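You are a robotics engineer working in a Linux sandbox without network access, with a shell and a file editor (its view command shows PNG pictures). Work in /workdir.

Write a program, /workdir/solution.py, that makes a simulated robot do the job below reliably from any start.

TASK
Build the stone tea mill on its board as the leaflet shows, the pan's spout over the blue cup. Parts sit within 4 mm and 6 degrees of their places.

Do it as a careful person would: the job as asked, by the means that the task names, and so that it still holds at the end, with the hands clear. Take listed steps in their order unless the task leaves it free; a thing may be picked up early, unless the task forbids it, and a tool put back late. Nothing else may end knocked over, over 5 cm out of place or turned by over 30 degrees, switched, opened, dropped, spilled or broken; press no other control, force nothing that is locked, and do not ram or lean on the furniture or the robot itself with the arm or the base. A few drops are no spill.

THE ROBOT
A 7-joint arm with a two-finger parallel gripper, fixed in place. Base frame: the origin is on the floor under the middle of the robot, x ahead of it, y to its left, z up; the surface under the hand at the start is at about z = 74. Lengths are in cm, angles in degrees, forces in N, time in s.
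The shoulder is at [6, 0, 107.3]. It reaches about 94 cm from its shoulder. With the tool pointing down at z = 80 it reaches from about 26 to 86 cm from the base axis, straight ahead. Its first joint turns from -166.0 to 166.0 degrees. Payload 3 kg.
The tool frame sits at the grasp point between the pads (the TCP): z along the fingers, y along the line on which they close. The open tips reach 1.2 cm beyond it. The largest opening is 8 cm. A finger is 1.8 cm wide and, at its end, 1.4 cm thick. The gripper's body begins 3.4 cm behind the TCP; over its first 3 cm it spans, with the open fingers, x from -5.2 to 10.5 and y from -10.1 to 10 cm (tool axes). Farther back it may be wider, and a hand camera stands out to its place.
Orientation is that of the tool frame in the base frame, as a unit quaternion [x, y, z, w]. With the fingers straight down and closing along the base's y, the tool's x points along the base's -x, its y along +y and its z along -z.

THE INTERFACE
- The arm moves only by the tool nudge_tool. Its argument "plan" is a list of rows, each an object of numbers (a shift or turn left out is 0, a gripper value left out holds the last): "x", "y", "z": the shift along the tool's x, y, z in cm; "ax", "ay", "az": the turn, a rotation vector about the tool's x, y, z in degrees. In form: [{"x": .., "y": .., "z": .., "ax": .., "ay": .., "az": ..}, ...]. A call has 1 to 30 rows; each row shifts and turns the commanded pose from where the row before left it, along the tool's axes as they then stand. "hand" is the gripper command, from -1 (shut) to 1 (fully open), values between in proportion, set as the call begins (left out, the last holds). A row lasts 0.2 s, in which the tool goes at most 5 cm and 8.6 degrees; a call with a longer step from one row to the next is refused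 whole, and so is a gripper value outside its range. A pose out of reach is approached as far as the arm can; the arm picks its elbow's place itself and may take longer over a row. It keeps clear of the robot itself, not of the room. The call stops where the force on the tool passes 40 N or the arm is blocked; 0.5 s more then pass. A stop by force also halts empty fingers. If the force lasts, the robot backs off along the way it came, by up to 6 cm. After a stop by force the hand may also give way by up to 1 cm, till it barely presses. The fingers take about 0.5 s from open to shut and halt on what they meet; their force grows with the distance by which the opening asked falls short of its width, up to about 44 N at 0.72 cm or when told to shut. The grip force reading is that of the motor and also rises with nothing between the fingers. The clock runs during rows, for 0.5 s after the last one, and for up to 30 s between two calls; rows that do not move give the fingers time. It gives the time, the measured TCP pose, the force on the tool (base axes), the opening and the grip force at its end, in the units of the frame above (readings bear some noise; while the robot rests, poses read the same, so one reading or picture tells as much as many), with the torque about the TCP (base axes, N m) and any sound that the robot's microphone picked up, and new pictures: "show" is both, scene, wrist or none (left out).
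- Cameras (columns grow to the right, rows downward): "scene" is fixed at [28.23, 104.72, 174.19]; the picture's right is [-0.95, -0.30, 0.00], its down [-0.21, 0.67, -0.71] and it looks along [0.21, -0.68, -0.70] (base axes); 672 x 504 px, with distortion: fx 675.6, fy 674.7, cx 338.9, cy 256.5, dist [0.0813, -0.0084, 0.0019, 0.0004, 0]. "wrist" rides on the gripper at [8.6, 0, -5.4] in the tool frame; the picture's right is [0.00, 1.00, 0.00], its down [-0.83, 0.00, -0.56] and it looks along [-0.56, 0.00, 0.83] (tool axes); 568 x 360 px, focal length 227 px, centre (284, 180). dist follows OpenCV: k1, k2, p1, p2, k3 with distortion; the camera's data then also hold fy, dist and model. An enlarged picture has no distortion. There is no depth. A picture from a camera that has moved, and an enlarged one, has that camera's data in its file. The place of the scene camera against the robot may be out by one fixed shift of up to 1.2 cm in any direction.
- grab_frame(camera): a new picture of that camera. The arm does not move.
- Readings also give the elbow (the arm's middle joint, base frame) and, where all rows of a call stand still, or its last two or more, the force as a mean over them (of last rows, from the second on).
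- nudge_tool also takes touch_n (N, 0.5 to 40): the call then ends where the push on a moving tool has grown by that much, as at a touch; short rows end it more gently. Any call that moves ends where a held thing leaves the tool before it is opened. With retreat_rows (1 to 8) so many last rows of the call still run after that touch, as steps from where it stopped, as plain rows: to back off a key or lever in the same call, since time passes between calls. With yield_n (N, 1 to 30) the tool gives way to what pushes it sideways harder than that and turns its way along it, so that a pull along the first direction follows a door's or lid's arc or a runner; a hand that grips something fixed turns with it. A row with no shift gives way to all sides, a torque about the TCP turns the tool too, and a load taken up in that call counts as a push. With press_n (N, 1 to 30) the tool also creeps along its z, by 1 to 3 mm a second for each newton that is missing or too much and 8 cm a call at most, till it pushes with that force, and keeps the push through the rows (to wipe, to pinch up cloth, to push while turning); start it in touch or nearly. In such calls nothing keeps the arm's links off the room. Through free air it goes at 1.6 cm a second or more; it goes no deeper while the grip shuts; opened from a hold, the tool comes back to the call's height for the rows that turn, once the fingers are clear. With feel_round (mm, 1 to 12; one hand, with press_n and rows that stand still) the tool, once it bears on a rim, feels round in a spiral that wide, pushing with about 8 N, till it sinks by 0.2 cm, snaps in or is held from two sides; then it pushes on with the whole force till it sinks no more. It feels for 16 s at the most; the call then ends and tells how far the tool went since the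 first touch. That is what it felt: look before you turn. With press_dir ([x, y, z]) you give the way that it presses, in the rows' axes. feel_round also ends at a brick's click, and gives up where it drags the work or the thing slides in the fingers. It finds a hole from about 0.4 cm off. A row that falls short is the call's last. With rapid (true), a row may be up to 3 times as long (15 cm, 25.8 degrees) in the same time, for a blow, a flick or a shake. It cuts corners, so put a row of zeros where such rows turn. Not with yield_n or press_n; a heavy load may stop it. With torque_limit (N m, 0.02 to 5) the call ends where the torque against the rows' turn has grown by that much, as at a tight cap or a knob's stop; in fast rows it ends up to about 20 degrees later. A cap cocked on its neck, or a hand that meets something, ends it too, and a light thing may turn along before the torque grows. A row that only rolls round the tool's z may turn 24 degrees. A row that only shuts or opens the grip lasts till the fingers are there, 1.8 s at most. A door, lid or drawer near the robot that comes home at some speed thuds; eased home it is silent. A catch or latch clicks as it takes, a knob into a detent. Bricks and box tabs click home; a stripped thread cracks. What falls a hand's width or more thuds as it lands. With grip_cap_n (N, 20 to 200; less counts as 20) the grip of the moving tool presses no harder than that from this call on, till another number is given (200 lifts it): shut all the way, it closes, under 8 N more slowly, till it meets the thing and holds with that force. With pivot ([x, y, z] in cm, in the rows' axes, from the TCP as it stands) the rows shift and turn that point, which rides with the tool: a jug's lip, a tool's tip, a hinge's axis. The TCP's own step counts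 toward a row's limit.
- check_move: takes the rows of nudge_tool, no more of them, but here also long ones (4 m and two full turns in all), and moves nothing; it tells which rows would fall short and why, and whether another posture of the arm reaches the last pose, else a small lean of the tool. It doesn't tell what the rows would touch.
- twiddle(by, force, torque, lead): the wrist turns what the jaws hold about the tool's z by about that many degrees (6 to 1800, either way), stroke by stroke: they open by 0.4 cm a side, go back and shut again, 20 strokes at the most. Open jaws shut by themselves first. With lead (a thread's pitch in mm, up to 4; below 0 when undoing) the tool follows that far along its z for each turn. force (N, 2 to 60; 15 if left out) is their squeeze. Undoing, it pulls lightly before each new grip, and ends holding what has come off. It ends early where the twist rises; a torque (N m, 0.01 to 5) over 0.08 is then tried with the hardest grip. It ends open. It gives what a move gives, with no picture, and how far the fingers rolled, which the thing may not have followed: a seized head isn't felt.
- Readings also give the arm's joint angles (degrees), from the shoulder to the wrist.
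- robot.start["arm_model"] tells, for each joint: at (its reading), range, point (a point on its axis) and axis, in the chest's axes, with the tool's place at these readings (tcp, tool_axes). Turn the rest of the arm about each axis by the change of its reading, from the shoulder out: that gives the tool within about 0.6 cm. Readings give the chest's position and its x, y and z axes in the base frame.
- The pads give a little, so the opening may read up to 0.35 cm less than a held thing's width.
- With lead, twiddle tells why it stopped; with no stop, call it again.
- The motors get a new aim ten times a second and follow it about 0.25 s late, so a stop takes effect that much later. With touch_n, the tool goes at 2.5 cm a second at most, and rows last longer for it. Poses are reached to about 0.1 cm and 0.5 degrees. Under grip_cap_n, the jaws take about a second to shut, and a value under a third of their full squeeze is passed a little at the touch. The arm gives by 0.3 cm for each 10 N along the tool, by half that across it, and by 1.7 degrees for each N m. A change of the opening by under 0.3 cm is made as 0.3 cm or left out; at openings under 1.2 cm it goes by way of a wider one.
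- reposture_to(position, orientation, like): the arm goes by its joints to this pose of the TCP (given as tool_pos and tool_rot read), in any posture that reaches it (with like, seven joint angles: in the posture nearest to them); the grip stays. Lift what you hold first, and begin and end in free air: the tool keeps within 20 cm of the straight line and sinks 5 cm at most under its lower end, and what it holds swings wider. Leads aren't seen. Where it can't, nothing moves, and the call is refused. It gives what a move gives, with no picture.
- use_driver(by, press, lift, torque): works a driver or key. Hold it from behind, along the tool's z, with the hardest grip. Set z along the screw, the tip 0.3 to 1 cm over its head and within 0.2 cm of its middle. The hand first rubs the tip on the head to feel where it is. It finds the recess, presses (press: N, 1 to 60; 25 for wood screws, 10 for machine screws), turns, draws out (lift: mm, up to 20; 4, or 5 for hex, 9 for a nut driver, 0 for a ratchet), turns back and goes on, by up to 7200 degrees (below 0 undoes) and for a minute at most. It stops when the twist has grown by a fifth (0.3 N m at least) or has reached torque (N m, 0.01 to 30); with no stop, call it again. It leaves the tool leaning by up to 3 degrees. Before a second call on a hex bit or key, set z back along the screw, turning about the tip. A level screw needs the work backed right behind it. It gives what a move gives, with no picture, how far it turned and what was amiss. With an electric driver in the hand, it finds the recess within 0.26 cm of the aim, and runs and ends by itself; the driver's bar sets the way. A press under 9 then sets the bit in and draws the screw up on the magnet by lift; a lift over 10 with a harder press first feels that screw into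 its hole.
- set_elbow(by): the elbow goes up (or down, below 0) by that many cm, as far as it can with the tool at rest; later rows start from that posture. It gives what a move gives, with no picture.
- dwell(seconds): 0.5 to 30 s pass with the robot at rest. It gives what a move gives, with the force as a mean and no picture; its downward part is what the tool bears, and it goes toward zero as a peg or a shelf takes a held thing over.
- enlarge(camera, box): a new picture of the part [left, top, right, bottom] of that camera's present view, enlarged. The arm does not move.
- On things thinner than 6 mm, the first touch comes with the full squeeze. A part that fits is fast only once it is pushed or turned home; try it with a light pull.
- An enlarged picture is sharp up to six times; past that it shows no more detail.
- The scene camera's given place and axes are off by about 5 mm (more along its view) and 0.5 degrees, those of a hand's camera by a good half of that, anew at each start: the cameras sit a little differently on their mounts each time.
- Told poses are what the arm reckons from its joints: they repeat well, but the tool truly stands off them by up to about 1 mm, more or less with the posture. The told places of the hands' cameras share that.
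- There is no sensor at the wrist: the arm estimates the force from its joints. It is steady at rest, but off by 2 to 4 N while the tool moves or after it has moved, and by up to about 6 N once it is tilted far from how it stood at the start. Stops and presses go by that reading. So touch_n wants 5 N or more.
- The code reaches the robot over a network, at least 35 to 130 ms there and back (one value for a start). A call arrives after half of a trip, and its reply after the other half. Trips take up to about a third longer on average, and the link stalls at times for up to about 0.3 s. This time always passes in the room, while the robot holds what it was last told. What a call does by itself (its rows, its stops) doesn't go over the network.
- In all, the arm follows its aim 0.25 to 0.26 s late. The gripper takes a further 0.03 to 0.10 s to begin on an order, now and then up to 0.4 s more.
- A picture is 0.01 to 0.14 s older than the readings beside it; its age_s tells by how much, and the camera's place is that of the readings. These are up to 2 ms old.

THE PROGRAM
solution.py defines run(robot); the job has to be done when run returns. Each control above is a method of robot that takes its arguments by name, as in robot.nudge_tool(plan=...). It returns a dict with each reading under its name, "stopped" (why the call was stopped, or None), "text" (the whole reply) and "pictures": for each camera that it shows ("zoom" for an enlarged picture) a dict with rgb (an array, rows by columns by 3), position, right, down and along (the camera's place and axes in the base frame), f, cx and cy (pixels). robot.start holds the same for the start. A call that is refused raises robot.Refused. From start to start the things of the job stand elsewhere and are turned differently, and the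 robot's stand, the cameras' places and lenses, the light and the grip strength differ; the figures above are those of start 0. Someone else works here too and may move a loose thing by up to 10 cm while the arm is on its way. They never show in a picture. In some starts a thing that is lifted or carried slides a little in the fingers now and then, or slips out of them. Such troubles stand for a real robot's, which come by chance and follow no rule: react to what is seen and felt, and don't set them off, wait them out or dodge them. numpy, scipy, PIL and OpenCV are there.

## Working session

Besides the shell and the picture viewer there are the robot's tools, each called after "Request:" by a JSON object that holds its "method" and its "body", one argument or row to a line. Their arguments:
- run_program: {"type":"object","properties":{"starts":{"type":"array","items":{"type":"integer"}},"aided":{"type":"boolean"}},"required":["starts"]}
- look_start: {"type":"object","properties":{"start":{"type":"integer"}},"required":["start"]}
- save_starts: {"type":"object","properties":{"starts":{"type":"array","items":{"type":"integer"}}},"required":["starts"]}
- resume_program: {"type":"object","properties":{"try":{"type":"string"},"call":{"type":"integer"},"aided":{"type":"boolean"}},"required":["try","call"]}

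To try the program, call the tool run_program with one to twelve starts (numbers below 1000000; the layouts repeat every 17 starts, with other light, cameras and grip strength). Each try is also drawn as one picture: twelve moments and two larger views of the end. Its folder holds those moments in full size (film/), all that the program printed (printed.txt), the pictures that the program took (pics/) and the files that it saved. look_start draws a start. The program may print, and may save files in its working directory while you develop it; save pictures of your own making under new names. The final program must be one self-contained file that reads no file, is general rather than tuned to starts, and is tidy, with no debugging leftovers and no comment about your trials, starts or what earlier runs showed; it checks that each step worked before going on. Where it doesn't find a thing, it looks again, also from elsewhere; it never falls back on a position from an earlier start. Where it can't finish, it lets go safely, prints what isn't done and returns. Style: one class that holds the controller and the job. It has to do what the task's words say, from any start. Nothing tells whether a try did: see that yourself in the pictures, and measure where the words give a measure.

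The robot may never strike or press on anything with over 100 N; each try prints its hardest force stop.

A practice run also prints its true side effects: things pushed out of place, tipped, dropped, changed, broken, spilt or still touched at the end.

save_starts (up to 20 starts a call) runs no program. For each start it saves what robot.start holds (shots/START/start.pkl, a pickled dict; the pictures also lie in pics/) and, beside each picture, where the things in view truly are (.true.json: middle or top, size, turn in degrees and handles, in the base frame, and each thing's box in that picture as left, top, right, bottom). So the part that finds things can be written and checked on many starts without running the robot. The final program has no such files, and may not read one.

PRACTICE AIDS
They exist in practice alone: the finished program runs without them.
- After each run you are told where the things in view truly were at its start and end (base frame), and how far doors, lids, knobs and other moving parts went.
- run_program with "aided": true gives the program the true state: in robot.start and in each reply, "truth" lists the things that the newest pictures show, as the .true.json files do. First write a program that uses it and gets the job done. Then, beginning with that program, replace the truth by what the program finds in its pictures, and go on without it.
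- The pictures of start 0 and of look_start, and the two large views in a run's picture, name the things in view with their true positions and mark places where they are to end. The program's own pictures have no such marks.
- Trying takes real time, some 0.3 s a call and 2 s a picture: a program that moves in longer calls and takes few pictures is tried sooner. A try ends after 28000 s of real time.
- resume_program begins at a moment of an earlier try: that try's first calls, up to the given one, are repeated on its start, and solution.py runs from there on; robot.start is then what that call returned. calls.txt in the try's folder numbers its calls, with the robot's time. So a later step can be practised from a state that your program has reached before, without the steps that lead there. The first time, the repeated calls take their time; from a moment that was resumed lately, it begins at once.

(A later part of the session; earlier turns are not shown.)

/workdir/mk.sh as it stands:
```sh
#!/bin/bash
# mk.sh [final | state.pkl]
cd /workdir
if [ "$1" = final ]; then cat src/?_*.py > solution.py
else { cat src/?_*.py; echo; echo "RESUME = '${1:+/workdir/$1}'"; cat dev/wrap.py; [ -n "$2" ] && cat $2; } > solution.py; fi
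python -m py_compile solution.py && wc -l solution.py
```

```bash
cd /workdir && grep -v 'fit0' runs/035_start50/log.txt | awk '$1<375' | grep -v 'check_move\|fit' | cut -c1-150 | head -14; echo; grep -v 'fit0' runs/036_start54/log.txt | awk '$1<490' | grep -v 'fit \(BOARD\|LEAFLET\|RACK\|CUP\|PAN\|HOPPER\|HANDLE\|BRUSH\|RUNNER\)' | cut -c1-160 | head -70; grep -v 'fit' runs/034_start50/log.txt | awk '$1<332' | cut -c1-150
```

```text
320  work_on crank handle t=0
320   grasp crank handle False t=0
360    withdraw t=0
362     nudge 28 {'touch_n': 15} pos [ 46.34  20.74 103.55] F [0.7 2.1 1.7] w 3.63 0.1 
363     joints [24.9, -15.0, 2.2, 135.3, 0.6, 59.5, -0.6]
365    nudge 1 {'hand': -0.15, 'grip_cap_n': 200} pos [ 46.91  21.03 107.02] F [-0.1  1.   0.4] w 3.32 0.0 
369    nudge 3 {'touch_n': 8} pos [70.18  7.01 81.57] F [-0.4 -0.2  1.4] w 3.32 0.0 
370    nudge 8 {'touch_n': 8} pos [70.18  6.96 77.84] F [ 1.3 -1.   2. ] w 3.32 0.2 
372    nudge 1 {'hand': -1.0, 'grip_cap_n': 200} pos [70.18  6.96 77.84] F [ 1.3 -1.1  2.1] w 1.83 38.4 
372    hold (0, 0, 3.8) polar [ 6. 65. 78. 36. -0.  0.] j1 11
374   insert crank handle t=409

350  set_down t=0
351   check_move row 15, 16, 17, 18, 19, 20, 21, 22, 23, 24, 26 (row 15: joint 1 at its end (1 is at the shoulder); s
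353   nudge 24 {'touch_n': 12} pos [ 8.45 56.81 80.96] F [ 0.  -0.3 -1.1] w 2.17 31.7 
354   fit CRANK q 0.44 n 30 moved 0.01/0.1 lean 39.8 | vs truth [ 0.81 -1.3  -1.08] yaw -2.0 tilt 5
354   fit CRANK q 0.17 n 20 moved 0.44/3.4 lean 36.3 | vs truth [ 0.86 -1.38 -2.18] yaw -2.0 tilt 5
354   fit CRANK q 0.53 n 10 moved 0.07/0.1 lean 39.9 | vs truth [ 0.79 -1.26 -2.62] yaw -2.0 tilt 5
354   fit CRANK q 0.16 n 39 moved 0.09/5.2 lean 34.6 | vs truth [ 0.61 -0.87 -3.35] yaw -2.0 tilt 5
354   fit CRANK q 0.37 n 20 moved 0.15/0.7 lean 34.5 | vs truth [ 0.69 -1.09 -0.89] yaw -2.0 tilt 5
354   fit CRANK q 0.22 n 39 moved 0.26/7.0 lean 26.8 | vs truth [ 0.63 -0.97 -1.91] yaw -1.8 tilt 5
354   fit CRANK q 0.54 n 10 moved 0.23/0.3 lean 34.1 | vs truth [ 0.64 -0.99 -2.45] yaw -1.9 tilt 5
354   fit CRANK q 0.17 n 38 moved 0.03/1.7 lean 32.0 | vs truth [ 0.66 -0.99 -3.43] yaw -2.0 tilt 5
354   fit CRANK q 0.36 n 20 moved 0.17/0.7 lean 45.0 | vs truth [ 0.95 -1.54 -1.23] yaw -2.0 tilt 5
354   fit CRANK q 0.13 n 33 moved 0.12/0.7 lean 46.4 | vs truth [ 0.94 -1.48 -1.79] yaw -1.7 tilt 5
354   fit CRANK q 0.53 n 10 moved 0.10/0.2 lean 45.6 | vs truth [ 0.94 -1.53 -2.77] yaw -2.0 tilt 5
354   fit CRANK q 0.02 n 10 moved 0.03/0.0 lean 45.7 | vs truth [ 0.91 -1.47 -3.47] yaw -2.0 tilt 5
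354   fit CRANK q 0.39 n 34 moved 0.32/1.4 lean 26.1 | vs truth [ 0.44 -0.65 -0.73] yaw -1.9 tilt 5
354   fit CRANK q 0.19 n 67 moved 0.14/3.9 lean 21.0 | vs truth [ 0.58 -0.75 -1.65] yaw -1.9 tilt 5
354   fit CRANK q 0.19 n 47 moved 0.45/1.4 lean 26.2 | vs truth [ 0.44 -0.64 -2.2 ] yaw -1.9 tilt 5
354   fit CRANK q 0.13 n 52 moved 0.24/3.3 lean 28.0 | vs truth [ 0.75 -1.16 -3.54] yaw -1.9 tilt 5
354   fit CRANK q 0.15 n 84 moved 0.22/2.4 lean 57.1 | vs truth [ 1.06 -1.79 -0.88] yaw -2.4 tilt 5
354   fit CRANK q 0.16 n 35 moved 0.35/6.5 lean 48.3 | vs truth [ 0.83 -1.33 -1.6 ] yaw -2.0 tilt 5
354   fit CRANK q 0.32 n 10 moved 0.32/0.6 lean 54.1 | vs truth [ 1.16 -1.92 -2.94] yaw -2.0 tilt 5
354   fit CRANK q 0.45 n 12 moved 0.24/0.2 lean 54.9 | vs truth [ 1.01 -1.66 -3.31] yaw -2.1 tilt 5
354   fit CRANK q 0.24 n 75 moved 0.35/0.6 lean 10.2 | vs truth [ 0.24 -0.25 -0.33] yaw -1.5 tilt 5
354   fit CRANK q 0.23 n 103 moved 0.41/0.8 lean 9.8 | vs truth [ 0.46 -0.59 -1.07] yaw -1.7 tilt 5
354   fit CRANK q 0.07 n 89 moved 0.15/1.9 lean 11.6 | vs truth [ 0.43 -0.57 -2.37] yaw -1.8 tilt 5
354   fit CRANK q 0.06 n 97 moved 0.40/0.8 lean 10.2 | vs truth [ 0.24 -0.19 -2.71] yaw -1.9 tilt 5
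354   fit CRANK q 0.13 n 74 moved 0.19/1.5 lean 68.4 | vs truth [ 1.24 -2.07 -1.06] yaw -3.0 tilt 5
354   fit CRANK q 0.12 n 79 moved 0.37/0.2 lean 69.6 | vs truth [ 1.18 -1.94 -1.65] yaw -2.0 tilt 5
354   fit CRANK q 0.14 n 48 moved 0.13/0.9 lean 70.6 | vs truth [ 1.33 -2.22 -2.48] yaw -2.0 tilt 5
354   fit CRANK q 0.44 n 12 moved 0.23/0.4 lean 69.5 | vs truth [ 1.4  -2.38 -3.55] yaw -2.1 tilt 5
354   fit CRANK q 0.24 n 74 moved 0.53/2.9 lean 13.0 | vs truth [ 0.28 -0.4   0.25] yaw -1.0 tilt 5
355   nudge 11 {'touch_n': 6} pos [ 8.08 56.87 78.46] F [-0.8  0.8 -0.8] w 2.17 32.5 
356   nudge 1 {'hand': -0.1, 'grip_cap_n': 200} pos [ 8.12 56.92 78.49] F [ 0.   0.6 -0.1] w 3.55 0.0 
358   fit CRANK q 0.39 n 30 moved 0.50/6.9 lean 46.9 | vs truth [ 1.15 -1.98  1.61] yaw -2.4 tilt 0
358  review [22.04 36.29 89.7 ] t=432
378   mounted 9 lost []
378  work_on crank arm t=452
378   grasp crank arm False t=452
380    nudge 1 {'hand': -0.1, 'grip_cap_n': 200} pos [ 27.28  38.68 102.77] F [-0.7  1.5 -1.3] w 3.55 0.0 
383    fit CRANK q 0.30 n 106 moved 0.25/0.7 lean 40.0 | vs truth [ 0.68 -1.47  1.7 ] yaw -3.0 tilt 0
383  PRINT crank arm: the crank arm is not where it was
383  set_down t=459
383  review [ 8.01 57.14 76.33] t=459
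403   fit CRANK q 0.14 n 1312 moved 0.92/9.0 lean 40.3 | vs truth [ 0.53 -1.27  0.94] yaw -6.7 tilt 0
403   find_tumbled crank arm [ 8.01 57.14 78.65] t=477
403    search CRANK q 0.72 merit 0.65 [ 7.09 58.67 74.56] yaw 120 lean 1 | vs truth [-0.01 -0.03 -0.04] yaw -0.2 tilt 0 1s
403    search CRANK q 0.72 merit 0.62 [ 7.09 58.67 74.56] yaw 126 lean 179 | vs truth [-0.01 -0.03 -0.04] yaw 5.5 tilt 0 3s
403    fit CRANK q 0.62 n 1388 moved 0.02/1.0 lean 1.6 | vs truth [ 0.   -0.03 -0.05] yaw -0.3 tilt 0
415    search CRANK q 0.81 merit 0.70 [ 7.09 58.69 74.55] yaw 120 lean 0 | vs truth [-0.01 -0.01 -0.05] yaw -0.1 tilt 0 1s
415    search CRANK q 0.80 merit 0.67 [ 7.09 58.69 74.54] yaw 95 lean 180 | vs truth [-0.01 -0.01 -0.06] yaw -24.6 tilt 0 2s
415    fit CRANK q 0.71 n 806 moved 0.00/0.2 lean 0.3 | vs truth [-0.01 -0.01 -0.05] yaw -0.1 tilt 0
415   fit CRANK q 0.62 n 1388 moved 0.05/1.5 lean 1.5 | vs truth [ 0.   -0.03 -0.05] yaw -0.3 tilt 0
415   mounted 9 lost []
415  work_on crank arm t=493
415   find_socket t=493
418   grasp crank arm False t=500
420    nudge 1 {'hand': -0.1, 'grip_cap_n': 200} pos [23.97 36.28 98.81] F [ 0.5 -0.6 -1.6] w 3.55 0.1 
423    fit CRANK q 0.02 n 109 moved 0.04/0.7 lean 0.0 | vs truth [ 7.78 -0.19  0.  ] yaw -15.6 tilt 0
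423  PRINT crank arm: the crank arm is not where it was
423  set_down t=506
423  review [ 7.11 58.68 74.6 ] t=506
443   fit CRANK q 0.02 n 1384 moved 0.28/0.9 lean 0.8 | vs truth [ 7.85 -0.05 -0.21] yaw -16.0 tilt 0
443   find_tumbled crank arm [ 7.11 58.68 76.8 ] t=523
443    search CRANK q 0.76 merit 0.69 [-0.7  58.83 74.58] yaw 136 lean 1 | vs truth [-0.   -0.07 -0.02] yaw 0.0 tilt 0 1s
443    search CRANK q 0.75 merit 0.66 [-0.7  58.83 74.57] yaw 168 lean 179 | vs truth [-0.   -0.07 -0.03] yaw 31.7 tilt 0 3s
443    fit CRANK q 0.65 n 1348 moved 0.01/0.7 lean 0.5 | vs truth [-0.   -0.08 -0.02] yaw -0.0 tilt 0
455    search CRANK q 0.81 merit 0.72 [-0.7  58.83 74.56] yaw 136 lean 0 | vs truth [-0.   -0.07 -0.04] yaw -0.0 tilt 0 1s
455    search CRANK q 0.56 merit 0.47 [-0.63 58.86 74.82] yaw 130 lean 151 | vs truth [ 0.07 -0.04  0.22] yaw -6.1 tilt 0 2s
455    fit CRANK q 0.70 n 842 moved 0.01/0.1 lean 0.4 | vs truth [-0.   -0.06 -0.04] yaw -0.0 tilt 0
296  work_on crank arm t=0
296   grasp crank arm False t=0
298    nudge 1 {'hand': 1.0, 'grip_cap_n': 200} pos [51.57 17.27 95.11] F [-0.4  0.  -0.8] w 8.0 0.2 
302    nudge 3 {'touch_n': 8} pos [40.69 10.57 77.24] F [0.9 0.4 2.5] w 8.0 0.1 
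303    nudge 4 {'touch_n': 8} pos [40.76 10.57 75.61] F [1.5 0.9 2.5] w 8.0 0.0 
305    nudge 1 {'hand': -1.0, 'grip_cap_n': 200} pos [40.75 10.56 75.61] F [1.4 0.7 2.7] w 6.39 38.2 
305    hold (1.97, 0, 0.6) polar [ 17.  36.  76. -29.  -0. -20.] j1 -111
307   set_down t=357
312    nudge 10 {'touch_n': 6} pos [53.67 43.85 75.59] F [0.  1.4 2.7] w 6.39 38.4 stopped in row 10: the force on the tool changed by as much 
313    nudge 1 {'hand': 1.0, 'grip_cap_n': 200} pos [53.66 43.85 75.59] F [0.5 1.5 2.5] w 8.0 0.1 
315  work_on crank arm t=372
315   find_socket t=372
318   grasp crank arm False t=376
318    withdraw t=376
321     joints [22.2, -14.9, 1.1, 135.2, 0.2, 59.6, -0.2]
323    nudge 1 {'hand': -0.1, 'grip_cap_n': 200} pos [ 48.21  18.2  106.99] F [-1.1  0.7  1. ] w 3.56 0.2 
327    nudge 4 {'touch_n': 8} pos [52.64 42.28 77.19] F [0.6 0.7 2.3] w 3.56 0.0 
328    nudge 4 {'touch_n': 8} pos [52.72 42.21 75.5 ] F [ 0.2 -0.1  1.9] w 3.56 0.0 
330    nudge 1 {'hand': -1.0, 'grip_cap_n': 200} pos [52.72 42.19 75.49] F [ 0.2 -0.2  1.9] w 2.17 37.7 
330    hold (0, 0, 1.5) polar [42. 63. 75. 18. -0. -0.] j1 35
```

```bash
cd /workdir && cp -r src src_v6 && ./mk.sh
```

```text
1820 solution.py
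```

Request:
{"method": "run_program", "body": {
  "starts": [56,57,58,59,60,61,62,63,64,65],
  "aided": true
}}

```text
start 56: the program ran to its end; ended at 487 s after 413 calls; force stops 0; side effects: none; picture: runs/037_start56/film.png
truly, at the start (base frame, cm): mill leg middle [49.0, 26.7, 78.3], turned 64.0 degrees; mill leg middle [32.9, 55.7, 78.3], turned -136.0 degrees; mill leg middle [54.5, 33.3, 78.3], turned 10.0 degrees; mill leg middle [42.3, 7.7, 78.3], turned 108.0 degrees; powder cup middle [1.8, 82.9, 76.5], turned -173.0 degrees; mill seat middle [5.2, 52.8, 75.8], turned -36.0 degrees; copper pan middle [18.2, 68.0, 75.1], turned 110.0 degrees; bed stone middle [-2.7, 63.2, 76.9], turned 51.0 degrees; runner stone middle [67.2, 32.6, 76.1], turned -74.0 degrees; crank arm middle [50.4, 42.0, 74.6], turned 80.0 degrees; crank handle middle [34.6, 15.7, 76.8], turned -45.0 degrees; hopper middle [57.1, 22.5, 75.8], turned 100.0 degrees; mill brush middle [52.9, 6.9, 79.7], turned -45.0 degrees; peg rack middle [45.8, 13.9, 75.0], turned -45.0 degrees
truly, at the end (base frame, cm): mill leg middle [23.0, 38.6, 79.4], turned 95.0 degrees; mill leg middle [17.3, 44.2, 79.4], turned -47.0 degrees; mill leg middle [28.6, 44.2, 79.4], turned 11.0 degrees; mill leg middle [23.0, 49.9, 79.4], turned 168.0 degrees; powder cup middle [30.6, 36.7, 77.4], turned 172.0 degrees; mill seat middle [23.0, 44.2, 84.2], turned -45.0 degrees; copper pan middle [24.0, 43.1, 84.9], turned -43.0 degrees; bed stone middle [23.0, 44.1, 87.0], turned 15.0 degrees; runner stone middle [23.1, 44.2, 89.5], turned -136.0 degrees; crank arm middle [19.0, 40.3, 89.3], turned -136.0 degrees; crank handle middle [17.5, 38.9, 91.4], turned -23.0 degrees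; hopper middle [23.1, 44.2, 92.2], turned 144.0 degrees; mill brush middle [37.0, 36.0, 80.0], turned 32.0 degrees; mill board middle [27.0, 40.2, 75.2], turned -45.0 degrees
[411] The tea mill is built.

start 57: the program ran to its end; ended at 591 s after 493 calls; force stops 0; side effects: none; picture: runs/037_start57/film.png
truly, at the start (base frame, cm): mill leg middle [35.7, 29.2, 78.3], turned -50.0 degrees; mill leg middle [50.6, 45.3, 78.3], turned 139.0 degrees; mill leg middle [53.7, 41.1, 78.3], turned -26.0 degrees; mill leg middle [59.8, 32.4, 78.3], turned -158.0 degrees; powder cup middle [48.0, 63.1, 76.5], turned 135.0 degrees; mill seat middle [10.9, 62.2, 75.8], turned 16.0 degrees; copper pan middle [26.2, 73.7, 75.1], turned 35.0 degrees; bed stone middle [5.6, 80.8, 76.9], turned 142.0 degrees; runner stone middle [68.3, 28.8, 76.1], turned 145.0 degrees; crank arm middle [55.4, 53.0, 74.6], turned -155.0 degrees; crank handle middle [63.9, 21.6, 76.8], turned -23.0 degrees; hopper middle [60.5, 45.6, 75.8], turned 62.0 degrees; mill brush middle [62.8, 10.7, 79.7], turned -50.0 degrees; mill board middle [37.7, 43.7, 75.2], turned -45.0 degrees; peg rack middle [56.4, 18.4, 75.0], turned -50.0 degrees
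truly, at the end (base frame, cm): mill leg middle [33.5, 42.1, 79.4], turned -36.0 degrees; mill leg middle [27.9, 47.8, 79.4], turned -86.0 degrees; mill leg middle [33.6, 53.4, 79.4], turned -42.0 degrees; mill leg middle [39.2, 47.8, 79.4], turned -39.0 degrees; powder cup middle [41.1, 40.2, 77.4], turned 173.0 degrees; mill seat middle [33.6, 47.8, 84.2], turned -45.0 degrees; copper pan middle [34.7, 46.7, 84.9], turned -46.0 degrees; bed stone middle [33.6, 47.7, 87.0], turned 114.0 degrees; runner stone middle [33.7, 47.9, 89.5], turned -135.0 degrees; crank arm middle [29.7, 43.9, 89.3], turned -135.0 degrees; crank handle middle [28.2, 42.4, 91.4], turned 4.0 degrees; hopper middle [33.7, 47.8, 92.2], turned 77.0 degrees; mill brush middle [47.6, 39.6, 80.0], turned 11.0 degrees; mill board middle [37.7, 43.7, 75.2], turned -45.0 degrees; peg rack middle [56.4, 18.4, 75.0], turned -50.0 degrees
[176] seat: the seat is not where it was
[316] runner stone: it slipped out of the fingers
[491] The tea mill is built.

start 58: the program ran to its end; ended at 616 s after 497 calls; force stops 0; side effects: none; picture: runs/037_start58/film.png
truly, at the start (base frame, cm): mill leg middle [54.4, 43.2, 78.3], turned 145.0 degrees; mill leg middle [23.4, 53.4, 78.3], turned -19.0 degrees; mill leg middle [41.7, 24.0, 78.3], turned -154.0 degrees; mill leg middle [70.1, 51.9, 78.3], turned 31.0 degrees; powder cup middle [14.6, 80.9, 76.5], turned -83.0 degrees; mill seat middle [52.2, 55.5, 75.8], turned -31.0 degrees; copper pan middle [30.5, 69.7, 75.1], turned 75.0 degrees; bed stone middle [5.3, 73.5, 76.9], turned 115.0 degrees; runner stone middle [55.3, 31.3, 76.1], turned -129.0 degrees; crank arm middle [59.6, 40.8, 74.6], turned 42.0 degrees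; crank handle middle [66.8, 32.8, 76.8], turned 1.0 degrees; hopper middle [74.8, 31.6, 75.8], turned 61.0 degrees; mill brush middle [60.1, 12.0, 79.7], turned -45.0 degrees; peg rack middle [53.0, 19.1, 75.0], turned -45.0 degrees; mill board middle [37.7, 43.7, 75.2], turned -45.0 degrees
truly, at the end (base frame, cm): mill leg middle [33.6, 53.4, 79.4], turned 161.0 degrees; mill leg middle [33.6, 42.1, 79.4], turned -64.0 degrees; mill leg middle [39.3, 47.7, 79.4], turned -124.0 degrees; mill leg middle [28.0, 47.7, 79.4], turned -29.0 degrees; powder cup middle [41.2, 40.0, 77.4], turned -49.0 degrees; mill seat middle [33.6, 47.7, 84.2], turned -45.0 degrees; copper pan middle [34.7, 46.6, 84.9], turned -46.0 degrees; bed stone middle [33.7, 47.7, 87.0], turned 127.0 degrees; runner stone middle [33.8, 47.8, 89.5], turned -135.0 degrees; crank arm middle [29.7, 43.8, 89.3], turned -137.0 degrees; crank handle middle [28.3, 42.4, 91.4], turned 45.0 degrees; hopper middle [33.8, 47.8, 92.2], turned 91.0 degrees; mill brush middle [47.6, 39.6, 80.0], turned 31.0 degrees; mill board middle [37.7, 43.7, 75.2], turned -45.0 degrees; peg rack middle [53.0, 19.1, 75.0], turned -45.0 degrees
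[231] pan: it slipped out of the fingers
[300] bed stone: it slipped out of the fingers
[495] The tea mill is built.

start 59: the program ran to its end; ended at 551 s after 452 calls; force stops 0; side effects: none; picture: runs/037_start59/film.png
truly, at the start (base frame, cm): mill leg middle [41.0, 56.4, 78.3], turned 166.0 degrees; mill leg middle [58.6, 36.1, 78.3], turned -74.0 degrees; mill leg middle [16.5, 43.0, 78.3], turned 67.0 degrees; mill leg middle [68.6, 41.0, 78.3], turned -43.0 degrees; powder cup middle [6.4, 82.7, 76.5], turned 171.0 degrees; mill seat middle [11.3, 55.2, 75.8], turned -43.0 degrees; copper pan middle [23.4, 69.7, 75.1], turned 75.0 degrees; bed stone middle [1.4, 66.4, 76.9], turned 64.0 degrees; runner stone middle [48.1, 34.5, 76.1], turned 47.0 degrees; crank arm middle [60.3, 44.2, 74.6], turned -88.0 degrees; crank handle middle [49.1, 47.1, 76.8], turned -111.0 degrees; hopper middle [57.7, 22.7, 75.8], turned 153.0 degrees; mill brush middle [58.5, 9.7, 79.7], turned -48.0 degrees; mill board middle [30.6, 43.7, 75.2], turned -45.0 degrees; peg rack middle [51.8, 17.2, 75.0], turned -48.0 degrees; leaflet middle [54.4, 73.7, 87.3], turned -38.0 degrees
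truly, at the end (base frame, cm): mill leg middle [26.5, 53.5, 79.4], turned -180.0 degrees; mill leg middle [26.5, 42.1, 79.4], turned -44.0 degrees; mill leg middle [32.2, 47.8, 79.4], turned 52.0 degrees; mill leg middle [20.8, 47.7, 79.4], turned 78.0 degrees; powder cup middle [34.1, 40.2, 77.4], turned 160.0 degrees; mill seat middle [26.5, 47.8, 84.2], turned -45.0 degrees; copper pan middle [27.6, 46.8, 84.9], turned -46.0 degrees; bed stone middle [26.5, 47.8, 87.0], turned 39.0 degrees; runner stone middle [26.5, 47.9, 89.5], turned -134.0 degrees; crank arm middle [22.6, 43.8, 89.3], turned -133.0 degrees; crank handle middle [21.2, 42.3, 91.4], turned -123.0 degrees; hopper middle [26.6, 47.9, 92.2], turned -161.0 degrees; mill brush middle [40.5, 39.6, 80.0], turned 27.0 degrees; mill board middle [30.6, 43.7, 75.2], turned -45.0 degrees
[223] pan: the pan is not where it was
[450] The tea mill is built.

start 60: the program ran to its end; ended at 634 s after 494 calls; force stops 0; side effects: none; picture: runs/037_start60/film.png
truly, at the start (base frame, cm): mill leg middle [32.2, 10.5, 78.3], turned -15.0 degrees; mill leg middle [45.8, 0.2, 78.3], turned 36.0 degrees; mill leg middle [49.5, -8.7, 78.3], turned -24.0 degrees; mill leg middle [44.6, -5.4, 78.3], turned -172.0 degrees; powder cup middle [50.1, 64.2, 76.5], turned -20.0 degrees; mill seat middle [36.8, 46.8, 75.8], turned 1.0 degrees; copper pan middle [55.8, 42.8, 75.1], turned 30.0 degrees; bed stone middle [36.7, 66.2, 76.9], turned -178.0 degrees; runner stone middle [57.8, -2.0, 76.1], turned -4.0 degrees; crank arm middle [55.7, 27.6, 74.6], turned 168.0 degrees; crank handle middle [57.0, -13.2, 76.8], turned -132.0 degrees; hopper middle [66.0, -12.5, 75.8], turned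 169.0 degrees; mill brush middle [36.0, -19.0, 79.7], turned -90.0 degrees; mill board middle [42.5, 19.3, 75.2], turned -90.0 degrees; leaflet middle [79.7, 16.8, 87.3], turned -94.0 degrees
truly, at the end (base frame, cm): mill leg middle [46.6, 21.0, 79.4], turned 21.0 degrees; mill leg middle [46.6, 28.9, 79.4], turned 36.0 degrees; mill leg middle [38.5, 21.0, 79.4], turned 178.0 degrees; powder cup middle [42.6, 14.2, 77.4], turned -46.0 degrees; mill seat middle [42.6, 25.0, 84.2], turned 0.0 degrees; copper pan middle [42.7, 23.5, 84.9], turned -89.0 degrees; bed stone middle [42.6, 25.0, 87.0], turned 159.0 degrees; runner stone middle [42.7, 25.1, 89.5], turned 179.0 degrees; crank arm middle [37.1, 25.1, 89.3], turned -179.0 degrees; crank handle middle [35.1, 25.0, 91.4], turned -125.0 degrees; hopper middle [42.8, 25.1, 92.2], turned -146.0 degrees; mill brush middle [46.7, 9.3, 80.0], turned -29.0 degrees; mill board middle [42.5, 19.2, 75.2], turned -90.0 degrees; leaflet middle [79.7, 16.8, 87.3], turned -94.0 degrees; peg rack middle [36.0, -9.0, 75.0], turned -90.0 degrees
[346] crank arm: out of reach
[492] The tea mill is built.

start 61: the program ran to its end; ended at 473 s after 415 calls; force stops 0; side effects: none; picture: runs/037_start61/film.png
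truly, at the start (base frame, cm): mill leg middle [14.0, 39.8, 78.3], turned 119.0 degrees; mill leg middle [49.0, 34.2, 78.3], turned -81.0 degrees; mill leg middle [57.5, 40.4, 78.3], turned 132.0 degrees; mill leg middle [48.5, 26.5, 78.3], turned 114.0 degrees; powder cup middle [12.2, 78.4, 76.5], turned 170.0 degrees; mill seat middle [8.2, 51.8, 75.8], turned -134.0 degrees; copper pan middle [23.1, 62.8, 75.1], turned 74.0 degrees; bed stone middle [-1.7, 63.4, 76.9], turned 140.0 degrees; runner stone middle [39.1, 48.6, 76.1], turned 122.0 degrees; crank arm middle [67.0, 32.1, 74.6], turned 80.0 degrees; crank handle middle [30.1, 20.1, 76.8], turned -54.0 degrees; hopper middle [55.2, 22.0, 75.8], turned -92.0 degrees; mill brush middle [56.4, 6.8, 79.7], turned -24.0 degrees; peg rack middle [47.2, 10.8, 75.0], turned -24.0 degrees
truly, at the end (base frame, cm): mill leg middle [26.4, 35.0, 79.4], turned 106.0 degrees; mill leg middle [20.8, 40.6, 79.4], turned 21.0 degrees; mill leg middle [32.1, 40.6, 79.4], turned 147.0 degrees; mill leg middle [26.4, 46.3, 79.4], turned 147.0 degrees; powder cup middle [34.1, 33.0, 77.4], turned 160.0 degrees; mill seat middle [26.5, 40.7, 84.2], turned -135.0 degrees; copper pan middle [27.5, 39.6, 84.9], turned -46.0 degrees; bed stone middle [26.5, 40.6, 87.0], turned 101.0 degrees; runner stone middle [26.5, 40.7, 89.5], turned -134.0 degrees; crank arm middle [22.4, 36.6, 89.3], turned -135.0 degrees; crank handle middle [21.0, 35.1, 91.4], turned -35.0 degrees; hopper middle [26.5, 40.7, 92.2], turned -46.0 degrees; mill brush middle [40.5, 32.5, 80.0], turned 53.0 degrees; mill board middle [30.5, 36.6, 75.2], turned -45.0 degrees; leaflet middle [53.2, 68.4, 87.3], turned -35.0 degrees; peg rack middle [47.2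, 10.8, 75.0], turned -24.0 degrees
[413] The tea mill is built.

start 62: the program ran to its end; ended at 919 s after 818 calls; force stops 0; side effects: mill grip on the floor; picture: runs/037_start62/film.png
truly, at the start (base frame, cm): mill leg middle [50.4, -31.4, 78.3], turned -180.0 degrees; mill leg middle [56.9, -34.0, 78.3], turned -151.0 degrees; mill leg middle [38.6, -4.3, 78.3], turned -127.0 degrees; mill leg middle [16.7, -28.0, 78.3], turned -142.0 degrees; powder cup middle [78.1, -9.4, 76.5], turned 42.0 degrees; mill seat middle [57.0, 2.1, 75.8], turned -76.0 degrees; copper pan middle [65.5, -18.2, 75.1], turned -136.0 degrees; bed stone middle [70.2, 18.6, 76.9], turned -10.0 degrees; runner stone middle [34.8, -34.7, 76.1], turned -142.0 degrees; crank arm middle [36.6, -55.5, 74.6], turned 46.0 degrees; crank handle middle [16.9, -35.5, 77.6], turned -142.0 degrees; hopper middle [21.9, -43.2, 75.8], turned -136.0 degrees; mill brush middle [13.8, -37.9, 79.7], turned -142.0 degrees; mill board middle [43.7, -16.4, 75.2], turned -135.0 degrees; peg rack middle [21.7, -31.8, 75.0], turned -142.0 degrees; leaflet middle [64.3, -48.8, 87.3], turned -132.0 degrees
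truly, at the end (base frame, cm): mill leg middle [47.7, -6.7, 79.4], turned -75.0 degrees; mill leg middle [53.5, -12.4, 79.4], turned -157.0 degrees; mill seat middle [47.8, -12.3, 84.2], turned -45.0 degrees; copper pan middle [46.9, -13.4, 84.9], turned -134.0 degrees; bed stone middle [47.9, -12.4, 87.0], turned -43.0 degrees; runner stone middle [48.0, -12.4, 89.5], turned 135.0 degrees; mill board middle [43.7, -16.4, 75.2], turned -135.0 degrees
[357] crank handle: it slipped out of the fingers
[815] Not done: the crank handle was not found. Not mounted: crank handle, hopper, brush.

start 63: the program ran to its end; ended at 541 s after 432 calls; force stops 0; side effects: none; picture: runs/037_start63/film.png
truly, at the start (base frame, cm): mill leg middle [37.6, 51.8, 78.3], turned 155.0 degrees; mill leg middle [33.5, 46.8, 78.3], turned 62.0 degrees; mill leg middle [28.9, 44.8, 78.3], turned 166.0 degrees; mill leg middle [39.4, 28.8, 78.3], turned 29.0 degrees; powder cup middle [-6.4, 55.8, 76.5], turned -20.0 degrees; mill seat middle [25.4, 57.3, 75.8], turned -107.0 degrees; copper pan middle [6.8, 67.2, 75.1], turned 68.0 degrees; bed stone middle [-15.2, 71.8, 76.9], turned 6.0 degrees; runner stone middle [52.8, 32.1, 76.1], turned -37.0 degrees; crank arm middle [33.1, 33.6, 74.6], turned 111.0 degrees; crank handle middle [39.8, 39.4, 76.8], turned 8.0 degrees; hopper middle [44.1, 23.4, 75.8], turned -56.0 degrees; mill brush middle [40.9, 7.8, 79.7], turned -42.0 degrees; mill board middle [16.4, 43.7, 75.2], turned -45.0 degrees; leaflet middle [45.8, 65.1, 87.3], turned -46.0 degrees
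truly, at the end (base frame, cm): mill leg middle [12.4, 53.4, 79.4], turned 170.0 degrees; mill leg middle [12.4, 42.1, 79.4], turned 75.0 degrees; mill leg middle [18.1, 47.8, 79.4], turned -135.0 degrees; mill leg middle [6.7, 47.8, 79.4], turned 103.0 degrees; powder cup middle [19.9, 40.1, 77.4], turned -28.0 degrees; mill seat middle [12.5, 47.8, 84.2], turned -45.0 degrees; copper pan middle [13.6, 46.8, 84.9], turned -45.0 degrees; bed stone middle [12.5, 47.8, 87.0], turned -10.0 degrees; runner stone middle [12.6, 47.9, 89.5], turned -135.0 degrees; crank arm middle [8.4, 43.8, 89.3], turned -136.0 degrees; crank handle middle [7.0, 42.4, 91.4], turned -5.0 degrees; hopper middle [12.5, 47.9, 92.2], turned 3.0 degrees; mill brush middle [26.4, 39.7, 80.0], turned 34.0 degrees; mill board middle [16.5, 43.7, 75.2], turned -45.0 degrees; leaflet middle [45.8, 65.1, 87.3], turned -46.0 degrees
[430] The tea mill is built.

start 64: the program ran to its end; ended at 478 s after 405 calls; force stops 0; side effects: none; picture: runs/037_start64/film.png
truly, at the start (base frame, cm): mill leg middle [48.5, 41.3, 78.3], turned -132.0 degrees; mill leg middle [35.1, 6.5, 78.3], turned -115.0 degrees; mill leg middle [21.9, 20.0, 78.3], turned 42.0 degrees; mill leg middle [48.5, 32.6, 78.3], turned -97.0 degrees; powder cup middle [1.5, 81.9, 76.5], turned 35.0 degrees; mill seat middle [28.9, 53.9, 75.8], turned -178.0 degrees; copper pan middle [12.8, 67.4, 75.1], turned 56.0 degrees; bed stone middle [-14.7, 70.3, 76.9], turned -29.0 degrees; runner stone middle [40.2, 27.2, 76.1], turned -126.0 degrees; crank arm middle [42.1, 37.2, 74.6], turned 126.0 degrees; crank handle middle [52.2, 36.3, 76.8], turned 63.0 degrees; hopper middle [46.2, 17.3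, 75.8], turned -24.0 degrees; mill brush middle [42.1, 7.6, 79.7], turned -49.0 degrees; leaflet middle [52.5, 59.5, 87.3], turned -47.0 degrees; mill board middle [20.0, 40.1, 75.2], turned -45.0 degrees; peg rack middle [35.5, 15.1, 75.0], turned -49.0 degrees
truly, at the end (base frame, cm): mill leg middle [15.9, 49.9, 79.4], turned -118.0 degrees; mill leg middle [15.9, 38.5, 79.4], turned -81.0 degrees; mill leg middle [21.6, 44.2, 79.4], turned 87.0 degrees; mill leg middle [10.2, 44.1, 79.4], turned 24.0 degrees; powder cup middle [23.5, 36.6, 77.4], turned 24.0 degrees; mill seat middle [16.0, 44.2, 84.2], turned -135.0 degrees; copper pan middle [17.0, 43.2, 84.9], turned -45.0 degrees; bed stone middle [16.0, 44.2, 87.0], turned -53.0 degrees; runner stone middle [16.1, 44.3, 89.5], turned -134.0 degrees; crank arm middle [12.1, 40.3, 89.3], turned -136.0 degrees; crank handle middle [10.6, 38.9, 91.4], turned 62.0 degrees; hopper middle [16.1, 44.3, 92.2], turned 51.0 degrees; mill brush middle [30.0, 36.0, 80.0], turned 27.0 degrees; mill board middle [20.0, 40.1, 75.2], turned -45.0 degrees; leaflet middle [52.5, 59.5, 87.3], turned -47.0 degrees; peg rack middle [35.5, 15.1, 75.0], turned -49.0 degrees
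[403] The tea mill is built.

start 65: the program ran to its end; ended at 550 s after 440 calls; force stops 0; side effects: none; picture: runs/037_start65/film.png
truly, at the start (base frame, cm): mill leg middle [55.4, 31.8, 78.3], turned 152.0 degrees; mill leg middle [29.4, 24.5, 78.3], turned 155.0 degrees; mill leg middle [25.9, 54.0, 78.3], turned 7.0 degrees; mill leg middle [14.4, 30.1, 78.3], turned -172.0 degrees; powder cup middle [0.0, 51.9, 76.5], turned -119.0 degrees; mill seat middle [-9.4, 60.5, 75.8], turned 139.0 degrees; copper pan middle [12.7, 66.7, 75.1], turned 77.0 degrees; bed stone middle [-17.1, 76.7, 76.9], turned -50.0 degrees; runner stone middle [39.1, 29.6, 76.1], turned 77.0 degrees; crank arm middle [46.4, 42.9, 74.6], turned 150.0 degrees; crank handle middle [23.7, 21.9, 76.8], turned -83.0 degrees; hopper middle [52.0, 24.0, 75.8], turned -123.0 degrees; mill brush middle [44.8, 4.1, 79.7], turned -55.0 degrees; peg rack middle [39.1, 12.3, 75.0], turned -55.0 degrees
truly, at the end (base frame, cm): mill leg middle [16.0, 38.6, 79.4], turned -179.0 degrees; mill leg middle [10.3, 44.2, 79.4], turned -86.0 degrees; mill leg middle [16.0, 49.8, 79.4], turned -7.0 degrees; mill leg middle [21.6, 44.2, 79.4], turned -172.0 degrees; powder cup middle [23.6, 36.5, 77.4], turned -110.0 degrees; mill seat middle [15.9, 44.3, 84.2], turned 135.0 degrees; copper pan middle [17.0, 43.3, 84.9], turned -46.0 degrees; bed stone middle [16.0, 44.3, 87.0], turned -72.0 degrees; runner stone middle [15.9, 44.2, 89.5], turned -134.0 degrees; crank arm middle [11.9, 40.2, 89.3], turned -136.0 degrees; crank handle middle [10.5, 38.8, 91.4], turned -69.0 degrees; hopper middle [15.9, 44.2, 92.2], turned -78.0 degrees; mill brush middle [30.0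, 36.0, 80.0], turned 19.0 degrees; mill board middle [20.0, 40.1, 75.2], turned -45.0 degrees; leaflet middle [50.8, 61.4, 87.3], turned -44.0 degrees
[438] The tea mill is built.
```

```bash
cd /workdir; grep -h VERDICT runs/037*/log.txt | cut -c1-140; awk '$1>=335 && $1<=400' runs/037_start62/log.txt | grep -v 'fit0\|check_move\|fit \(BOARD\|LEAFLET\|RACK\|CUP\|PAN\|HOPPER\|BRUSH\|RUNNER\)' | cut -c1-175 | head -32; grep -c . runs/037_start62/log.txt; grep 'SOUND\| review ' runs/037_start62/log.txt | cut -c1-80; echo; awk '$1>=318 && $1<=362' runs/037_start60/log.txt | grep -v 'fit' | cut -c1-150 | awk '!/check_move/ || c++<3'
```

```text
413  VERDICT 13 max 0.21 []
493  VERDICT 13 max 0.21 []
497  VERDICT 13 max 0.21 []
452  VERDICT 13 max 0.22 []
494  VERDICT 13 max 0.34 ['arm 0.31 y1 t2', 'handle 0.3 y0 t2', 'hopper 0.34 y0 t0']
415  VERDICT 13 max 0.27 ['arm 0.13 y0 t3', 'handle 0.27 y0 t3']
818  VERDICT 13 max 111.04 ['handle 111.04 y0 t87', 'hopper 43.48 y0 t0', 'brush 28.41 y0 t0']
432  VERDICT 13 max 0.21 ['arm 0.11 y-1 t3', 'handle 0.21 y0 t3']
405  VERDICT 13 max 0.24 []
440  VERDICT 13 max 0.21 []
338    fit CRANK q 0.74 n 101 moved 0.17/0.2 lean 0.5 | vs truth [-0.19  0.14  0.06] yaw 0.2 tilt 1
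339    nudge 4 {'touch_n': 6} pos [40.79 -5.25 90.39] F [-1.6 -2.3  1.2] w 2.18 27.4 
340    nudge 10 {'touch_n': 6} pos [42.49 -6.95 90.37] F [-0.9 -2.5 -1.5] w 2.18 28.4 
340   askew 0.00 1.0
341   nudge 2 {'touch_n': 12} pos [42.42 -7.01 90.36] F [-1.3 -1.1  0.7] w 2.18 27.8 
342   nudge 1 {'hand': -0.1, 'grip_cap_n': 200} pos [42.42 -7.01 90.36] F [-1.1 -1.3  0.6] w 3.59 0.0 
344   fit CRANK q 0.79 n 87 moved 0.08/1.8 lean 1.8 | vs truth [-0.16  0.16  0.09] yaw -0.3 tilt 2
344  work_on crank handle t=407
344   grasp crank handle False t=407
346    nudge 1 {'hand': -0.15, 'grip_cap_n': 200} pos [42.39 -7.04 93.5 ] F [-0.8 -1.7 -0.7] w 3.59 0.2 
349    fit HANDLE q 0.88 n 56 moved 0.09/0.0 lean 0.0 | vs truth [-0.15  0.07 -0.03] tilt 0
350    nudge 4 {'touch_n': 8} pos [ 16.84 -35.41  82.32] F [ 0.7 -3.3  1.4] w 3.59 0.2 
351    nudge 8 {'touch_n': 8} pos [ 16.9  -35.56  78.57] F [ 0.7 -2.5  2.4] w 3.59 0.1 
352    fit HANDLE q 0.70 n 81 moved 0.03/0.0 lean 0.0 | vs truth [-0.17  0.06 -0.01] tilt 0
353    nudge 1 {'hand': -1.0, 'grip_cap_n': 200} pos [ 16.87 -35.54  78.56] F [ 0.8 -2.3  1.7] w 1.83 27.8 
353    hold (0, 0, 3.8) polar [-73.  37.  79. 100.  -0.  40.] j1 -54
355   fit HANDLE q 0.86 n 82 moved 0.20/0.3 lean 0.7 | vs truth [-0.21  0.    0.18] tilt 1
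355   insert crank handle t=420
357    nudge 30 {} pos [ 16.83 -35.53  86.65] F [ 0.3 -1.3 -0.1] w 0.0 21.5 stopped in row 5: the held thing left the tool; the commande
357  PRINT crank handle: it slipped out of the fingers
357  set_down t=422
357  review [ 16.67 -35.47  85.88] t=422
359   SOUND thud
378   find_tumbled crank handle [ 16.67 -35.47  81.26] t=442
378    search HANDLE q 0.30 merit 0.10 [ 29.1  -27.41  75.68] yaw 7 lean 40 | vs truth [ 50.2  -11.91  74.78] tilt 87 0s
378    search HANDLE q 0.24 merit 0.08 [ 29.22 -27.29  76.07] yaw -154 lean 85 | vs truth [ 50.32 -11.79  75.17] tilt 87 2s
378    fit HANDLE q 0.31 n 260 moved 0.58/2.5 lean 41.0 | vs truth [ 50.48 -11.56  74.41] tilt 87
390    search HANDLE q 0.21 merit 0.07 [ 23.11 -30.25  77.43] yaw -1 lean 9 | vs truth [ 44.21 -14.75  76.53] tilt 87 0s
390    search HANDLE q 0.24 merit 0.05 [ 20.75 -31.48  75.32] yaw -38 lean 87 | vs truth [ 41.85 -15.98  74.42] tilt 87 2s
390    fit HANDLE q 0.18 n 404 moved 0.05/1.1 lean 8.3 | vs truth [ 44.22 -14.76  76.48] tilt 87
390    fit HANDLE q 0.24 n 200 moved 0.10/1.3 lean 86.7 | vs truth [ 41.93 -15.92  74.4 ] tilt 87
390    fit HANDLE q 0.11 n 400 moved 0.05/1.0 lean 81.7 | vs truth [ 42.23 -15.94  76.01] tilt 87
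759
357  review [ 16.67 -35.47  85.88] t=422
359   SOUND thud
390   review [ 16.67 -35.47  85.88] t=455
410   review [ 10.61 -33.28  74.  ] t=474
431   review [ 29.41 -33.28  74.  ] t=499
475   review [ 10.61 -52.13  74.  ] t=551
519   review [ 29.41 -52.13  74.  ] t=600
539   review [ 29.41 -14.44  74.  ] t=618
567   review [ 48.22 -33.28  74.  ] t=653
599   review [ 48.22 -52.13  74.  ] t=685
619   review [ 48.22 -14.44  74.  ] t=707
639   review [29.41  4.41 74.  ] t=728
667   review [ 67.03 -33.28  74.  ] t=766
699   review [48.22  4.41 74.  ] t=796
731   review [ 67.03 -14.44  74.  ] t=828
763   review [67.03  4.41 74.  ] t=860
795   review [67.03 23.25 74.  ] t=890

321    nudge 10 {'touch_n': 6} pos [52.89 44.68 75.5 ] F [-0.4 -0.4  2. ] w 1.12 22.3 stopped in row 10: the force on the tool changed by as much 
322    nudge 1 {'hand': -0.25, 'grip_cap_n': 200} pos [52.89 44.67 75.5 ] F [-0.2 -0.5  1.7] w 3.02 0.1 
324  work_on crank arm t=414
324   find_socket t=414
327   grasp crank arm False t=418
329    nudge 1 {'hand': -0.1, 'grip_cap_n': 200} pos [37.76 21.97 98.41] F [-0.2  0.6 -0.5] w 3.63 0.1 
333    nudge 3 {'touch_n': 8} pos [55.81 43.08 77.25] F [-0.8 -1.1  1.8] w 3.63 0.0 
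334    nudge 4 {'touch_n': 8} pos [55.75 43.01 75.42] F [ 0.2 -1.7  2.4] w 3.63 0.1 
336    nudge 1 {'hand': -1.0, 'grip_cap_n': 200} pos [55.74 43.01 75.42] F [ 0.2 -1.6  2.7] w 2.17 22.1 
336    hold (0, 0, 1.5) polar [ 41.  66.  75. 109.   0.   0.] j1 66
338   insert crank arm t=431
343    check_move row 6, 7, 8 (row 6: the arm would meet the robot's body; short by 0.9 cm and 0.0 degrees; another po
343    withdraw t=436
346     joints [148.6, 38.5, -115.5, 132.7, 36.6, 70.6, -28.3]
346  PRINT crank arm: out of reach
346  set_down t=440
348   nudge 24 {'touch_n': 12} pos [41.44 48.31 77.4 ] F [ 0.6 -0.1  2.5] w 2.17 22.0 
350   nudge 9 {'touch_n': 6} pos [41.41 48.27 75.45] F [ 0.5 -0.3  2.4] w 2.17 21.9 stopped in row 9: the force on the tool changed by as much a
351   nudge 1 {'hand': -0.1, 'grip_cap_n': 200} pos [41.41 48.27 75.44] F [ 0.5 -0.4  2.2] w 3.57 0.1 
353  review [ 41.69  32.12 106.15] t=462
```

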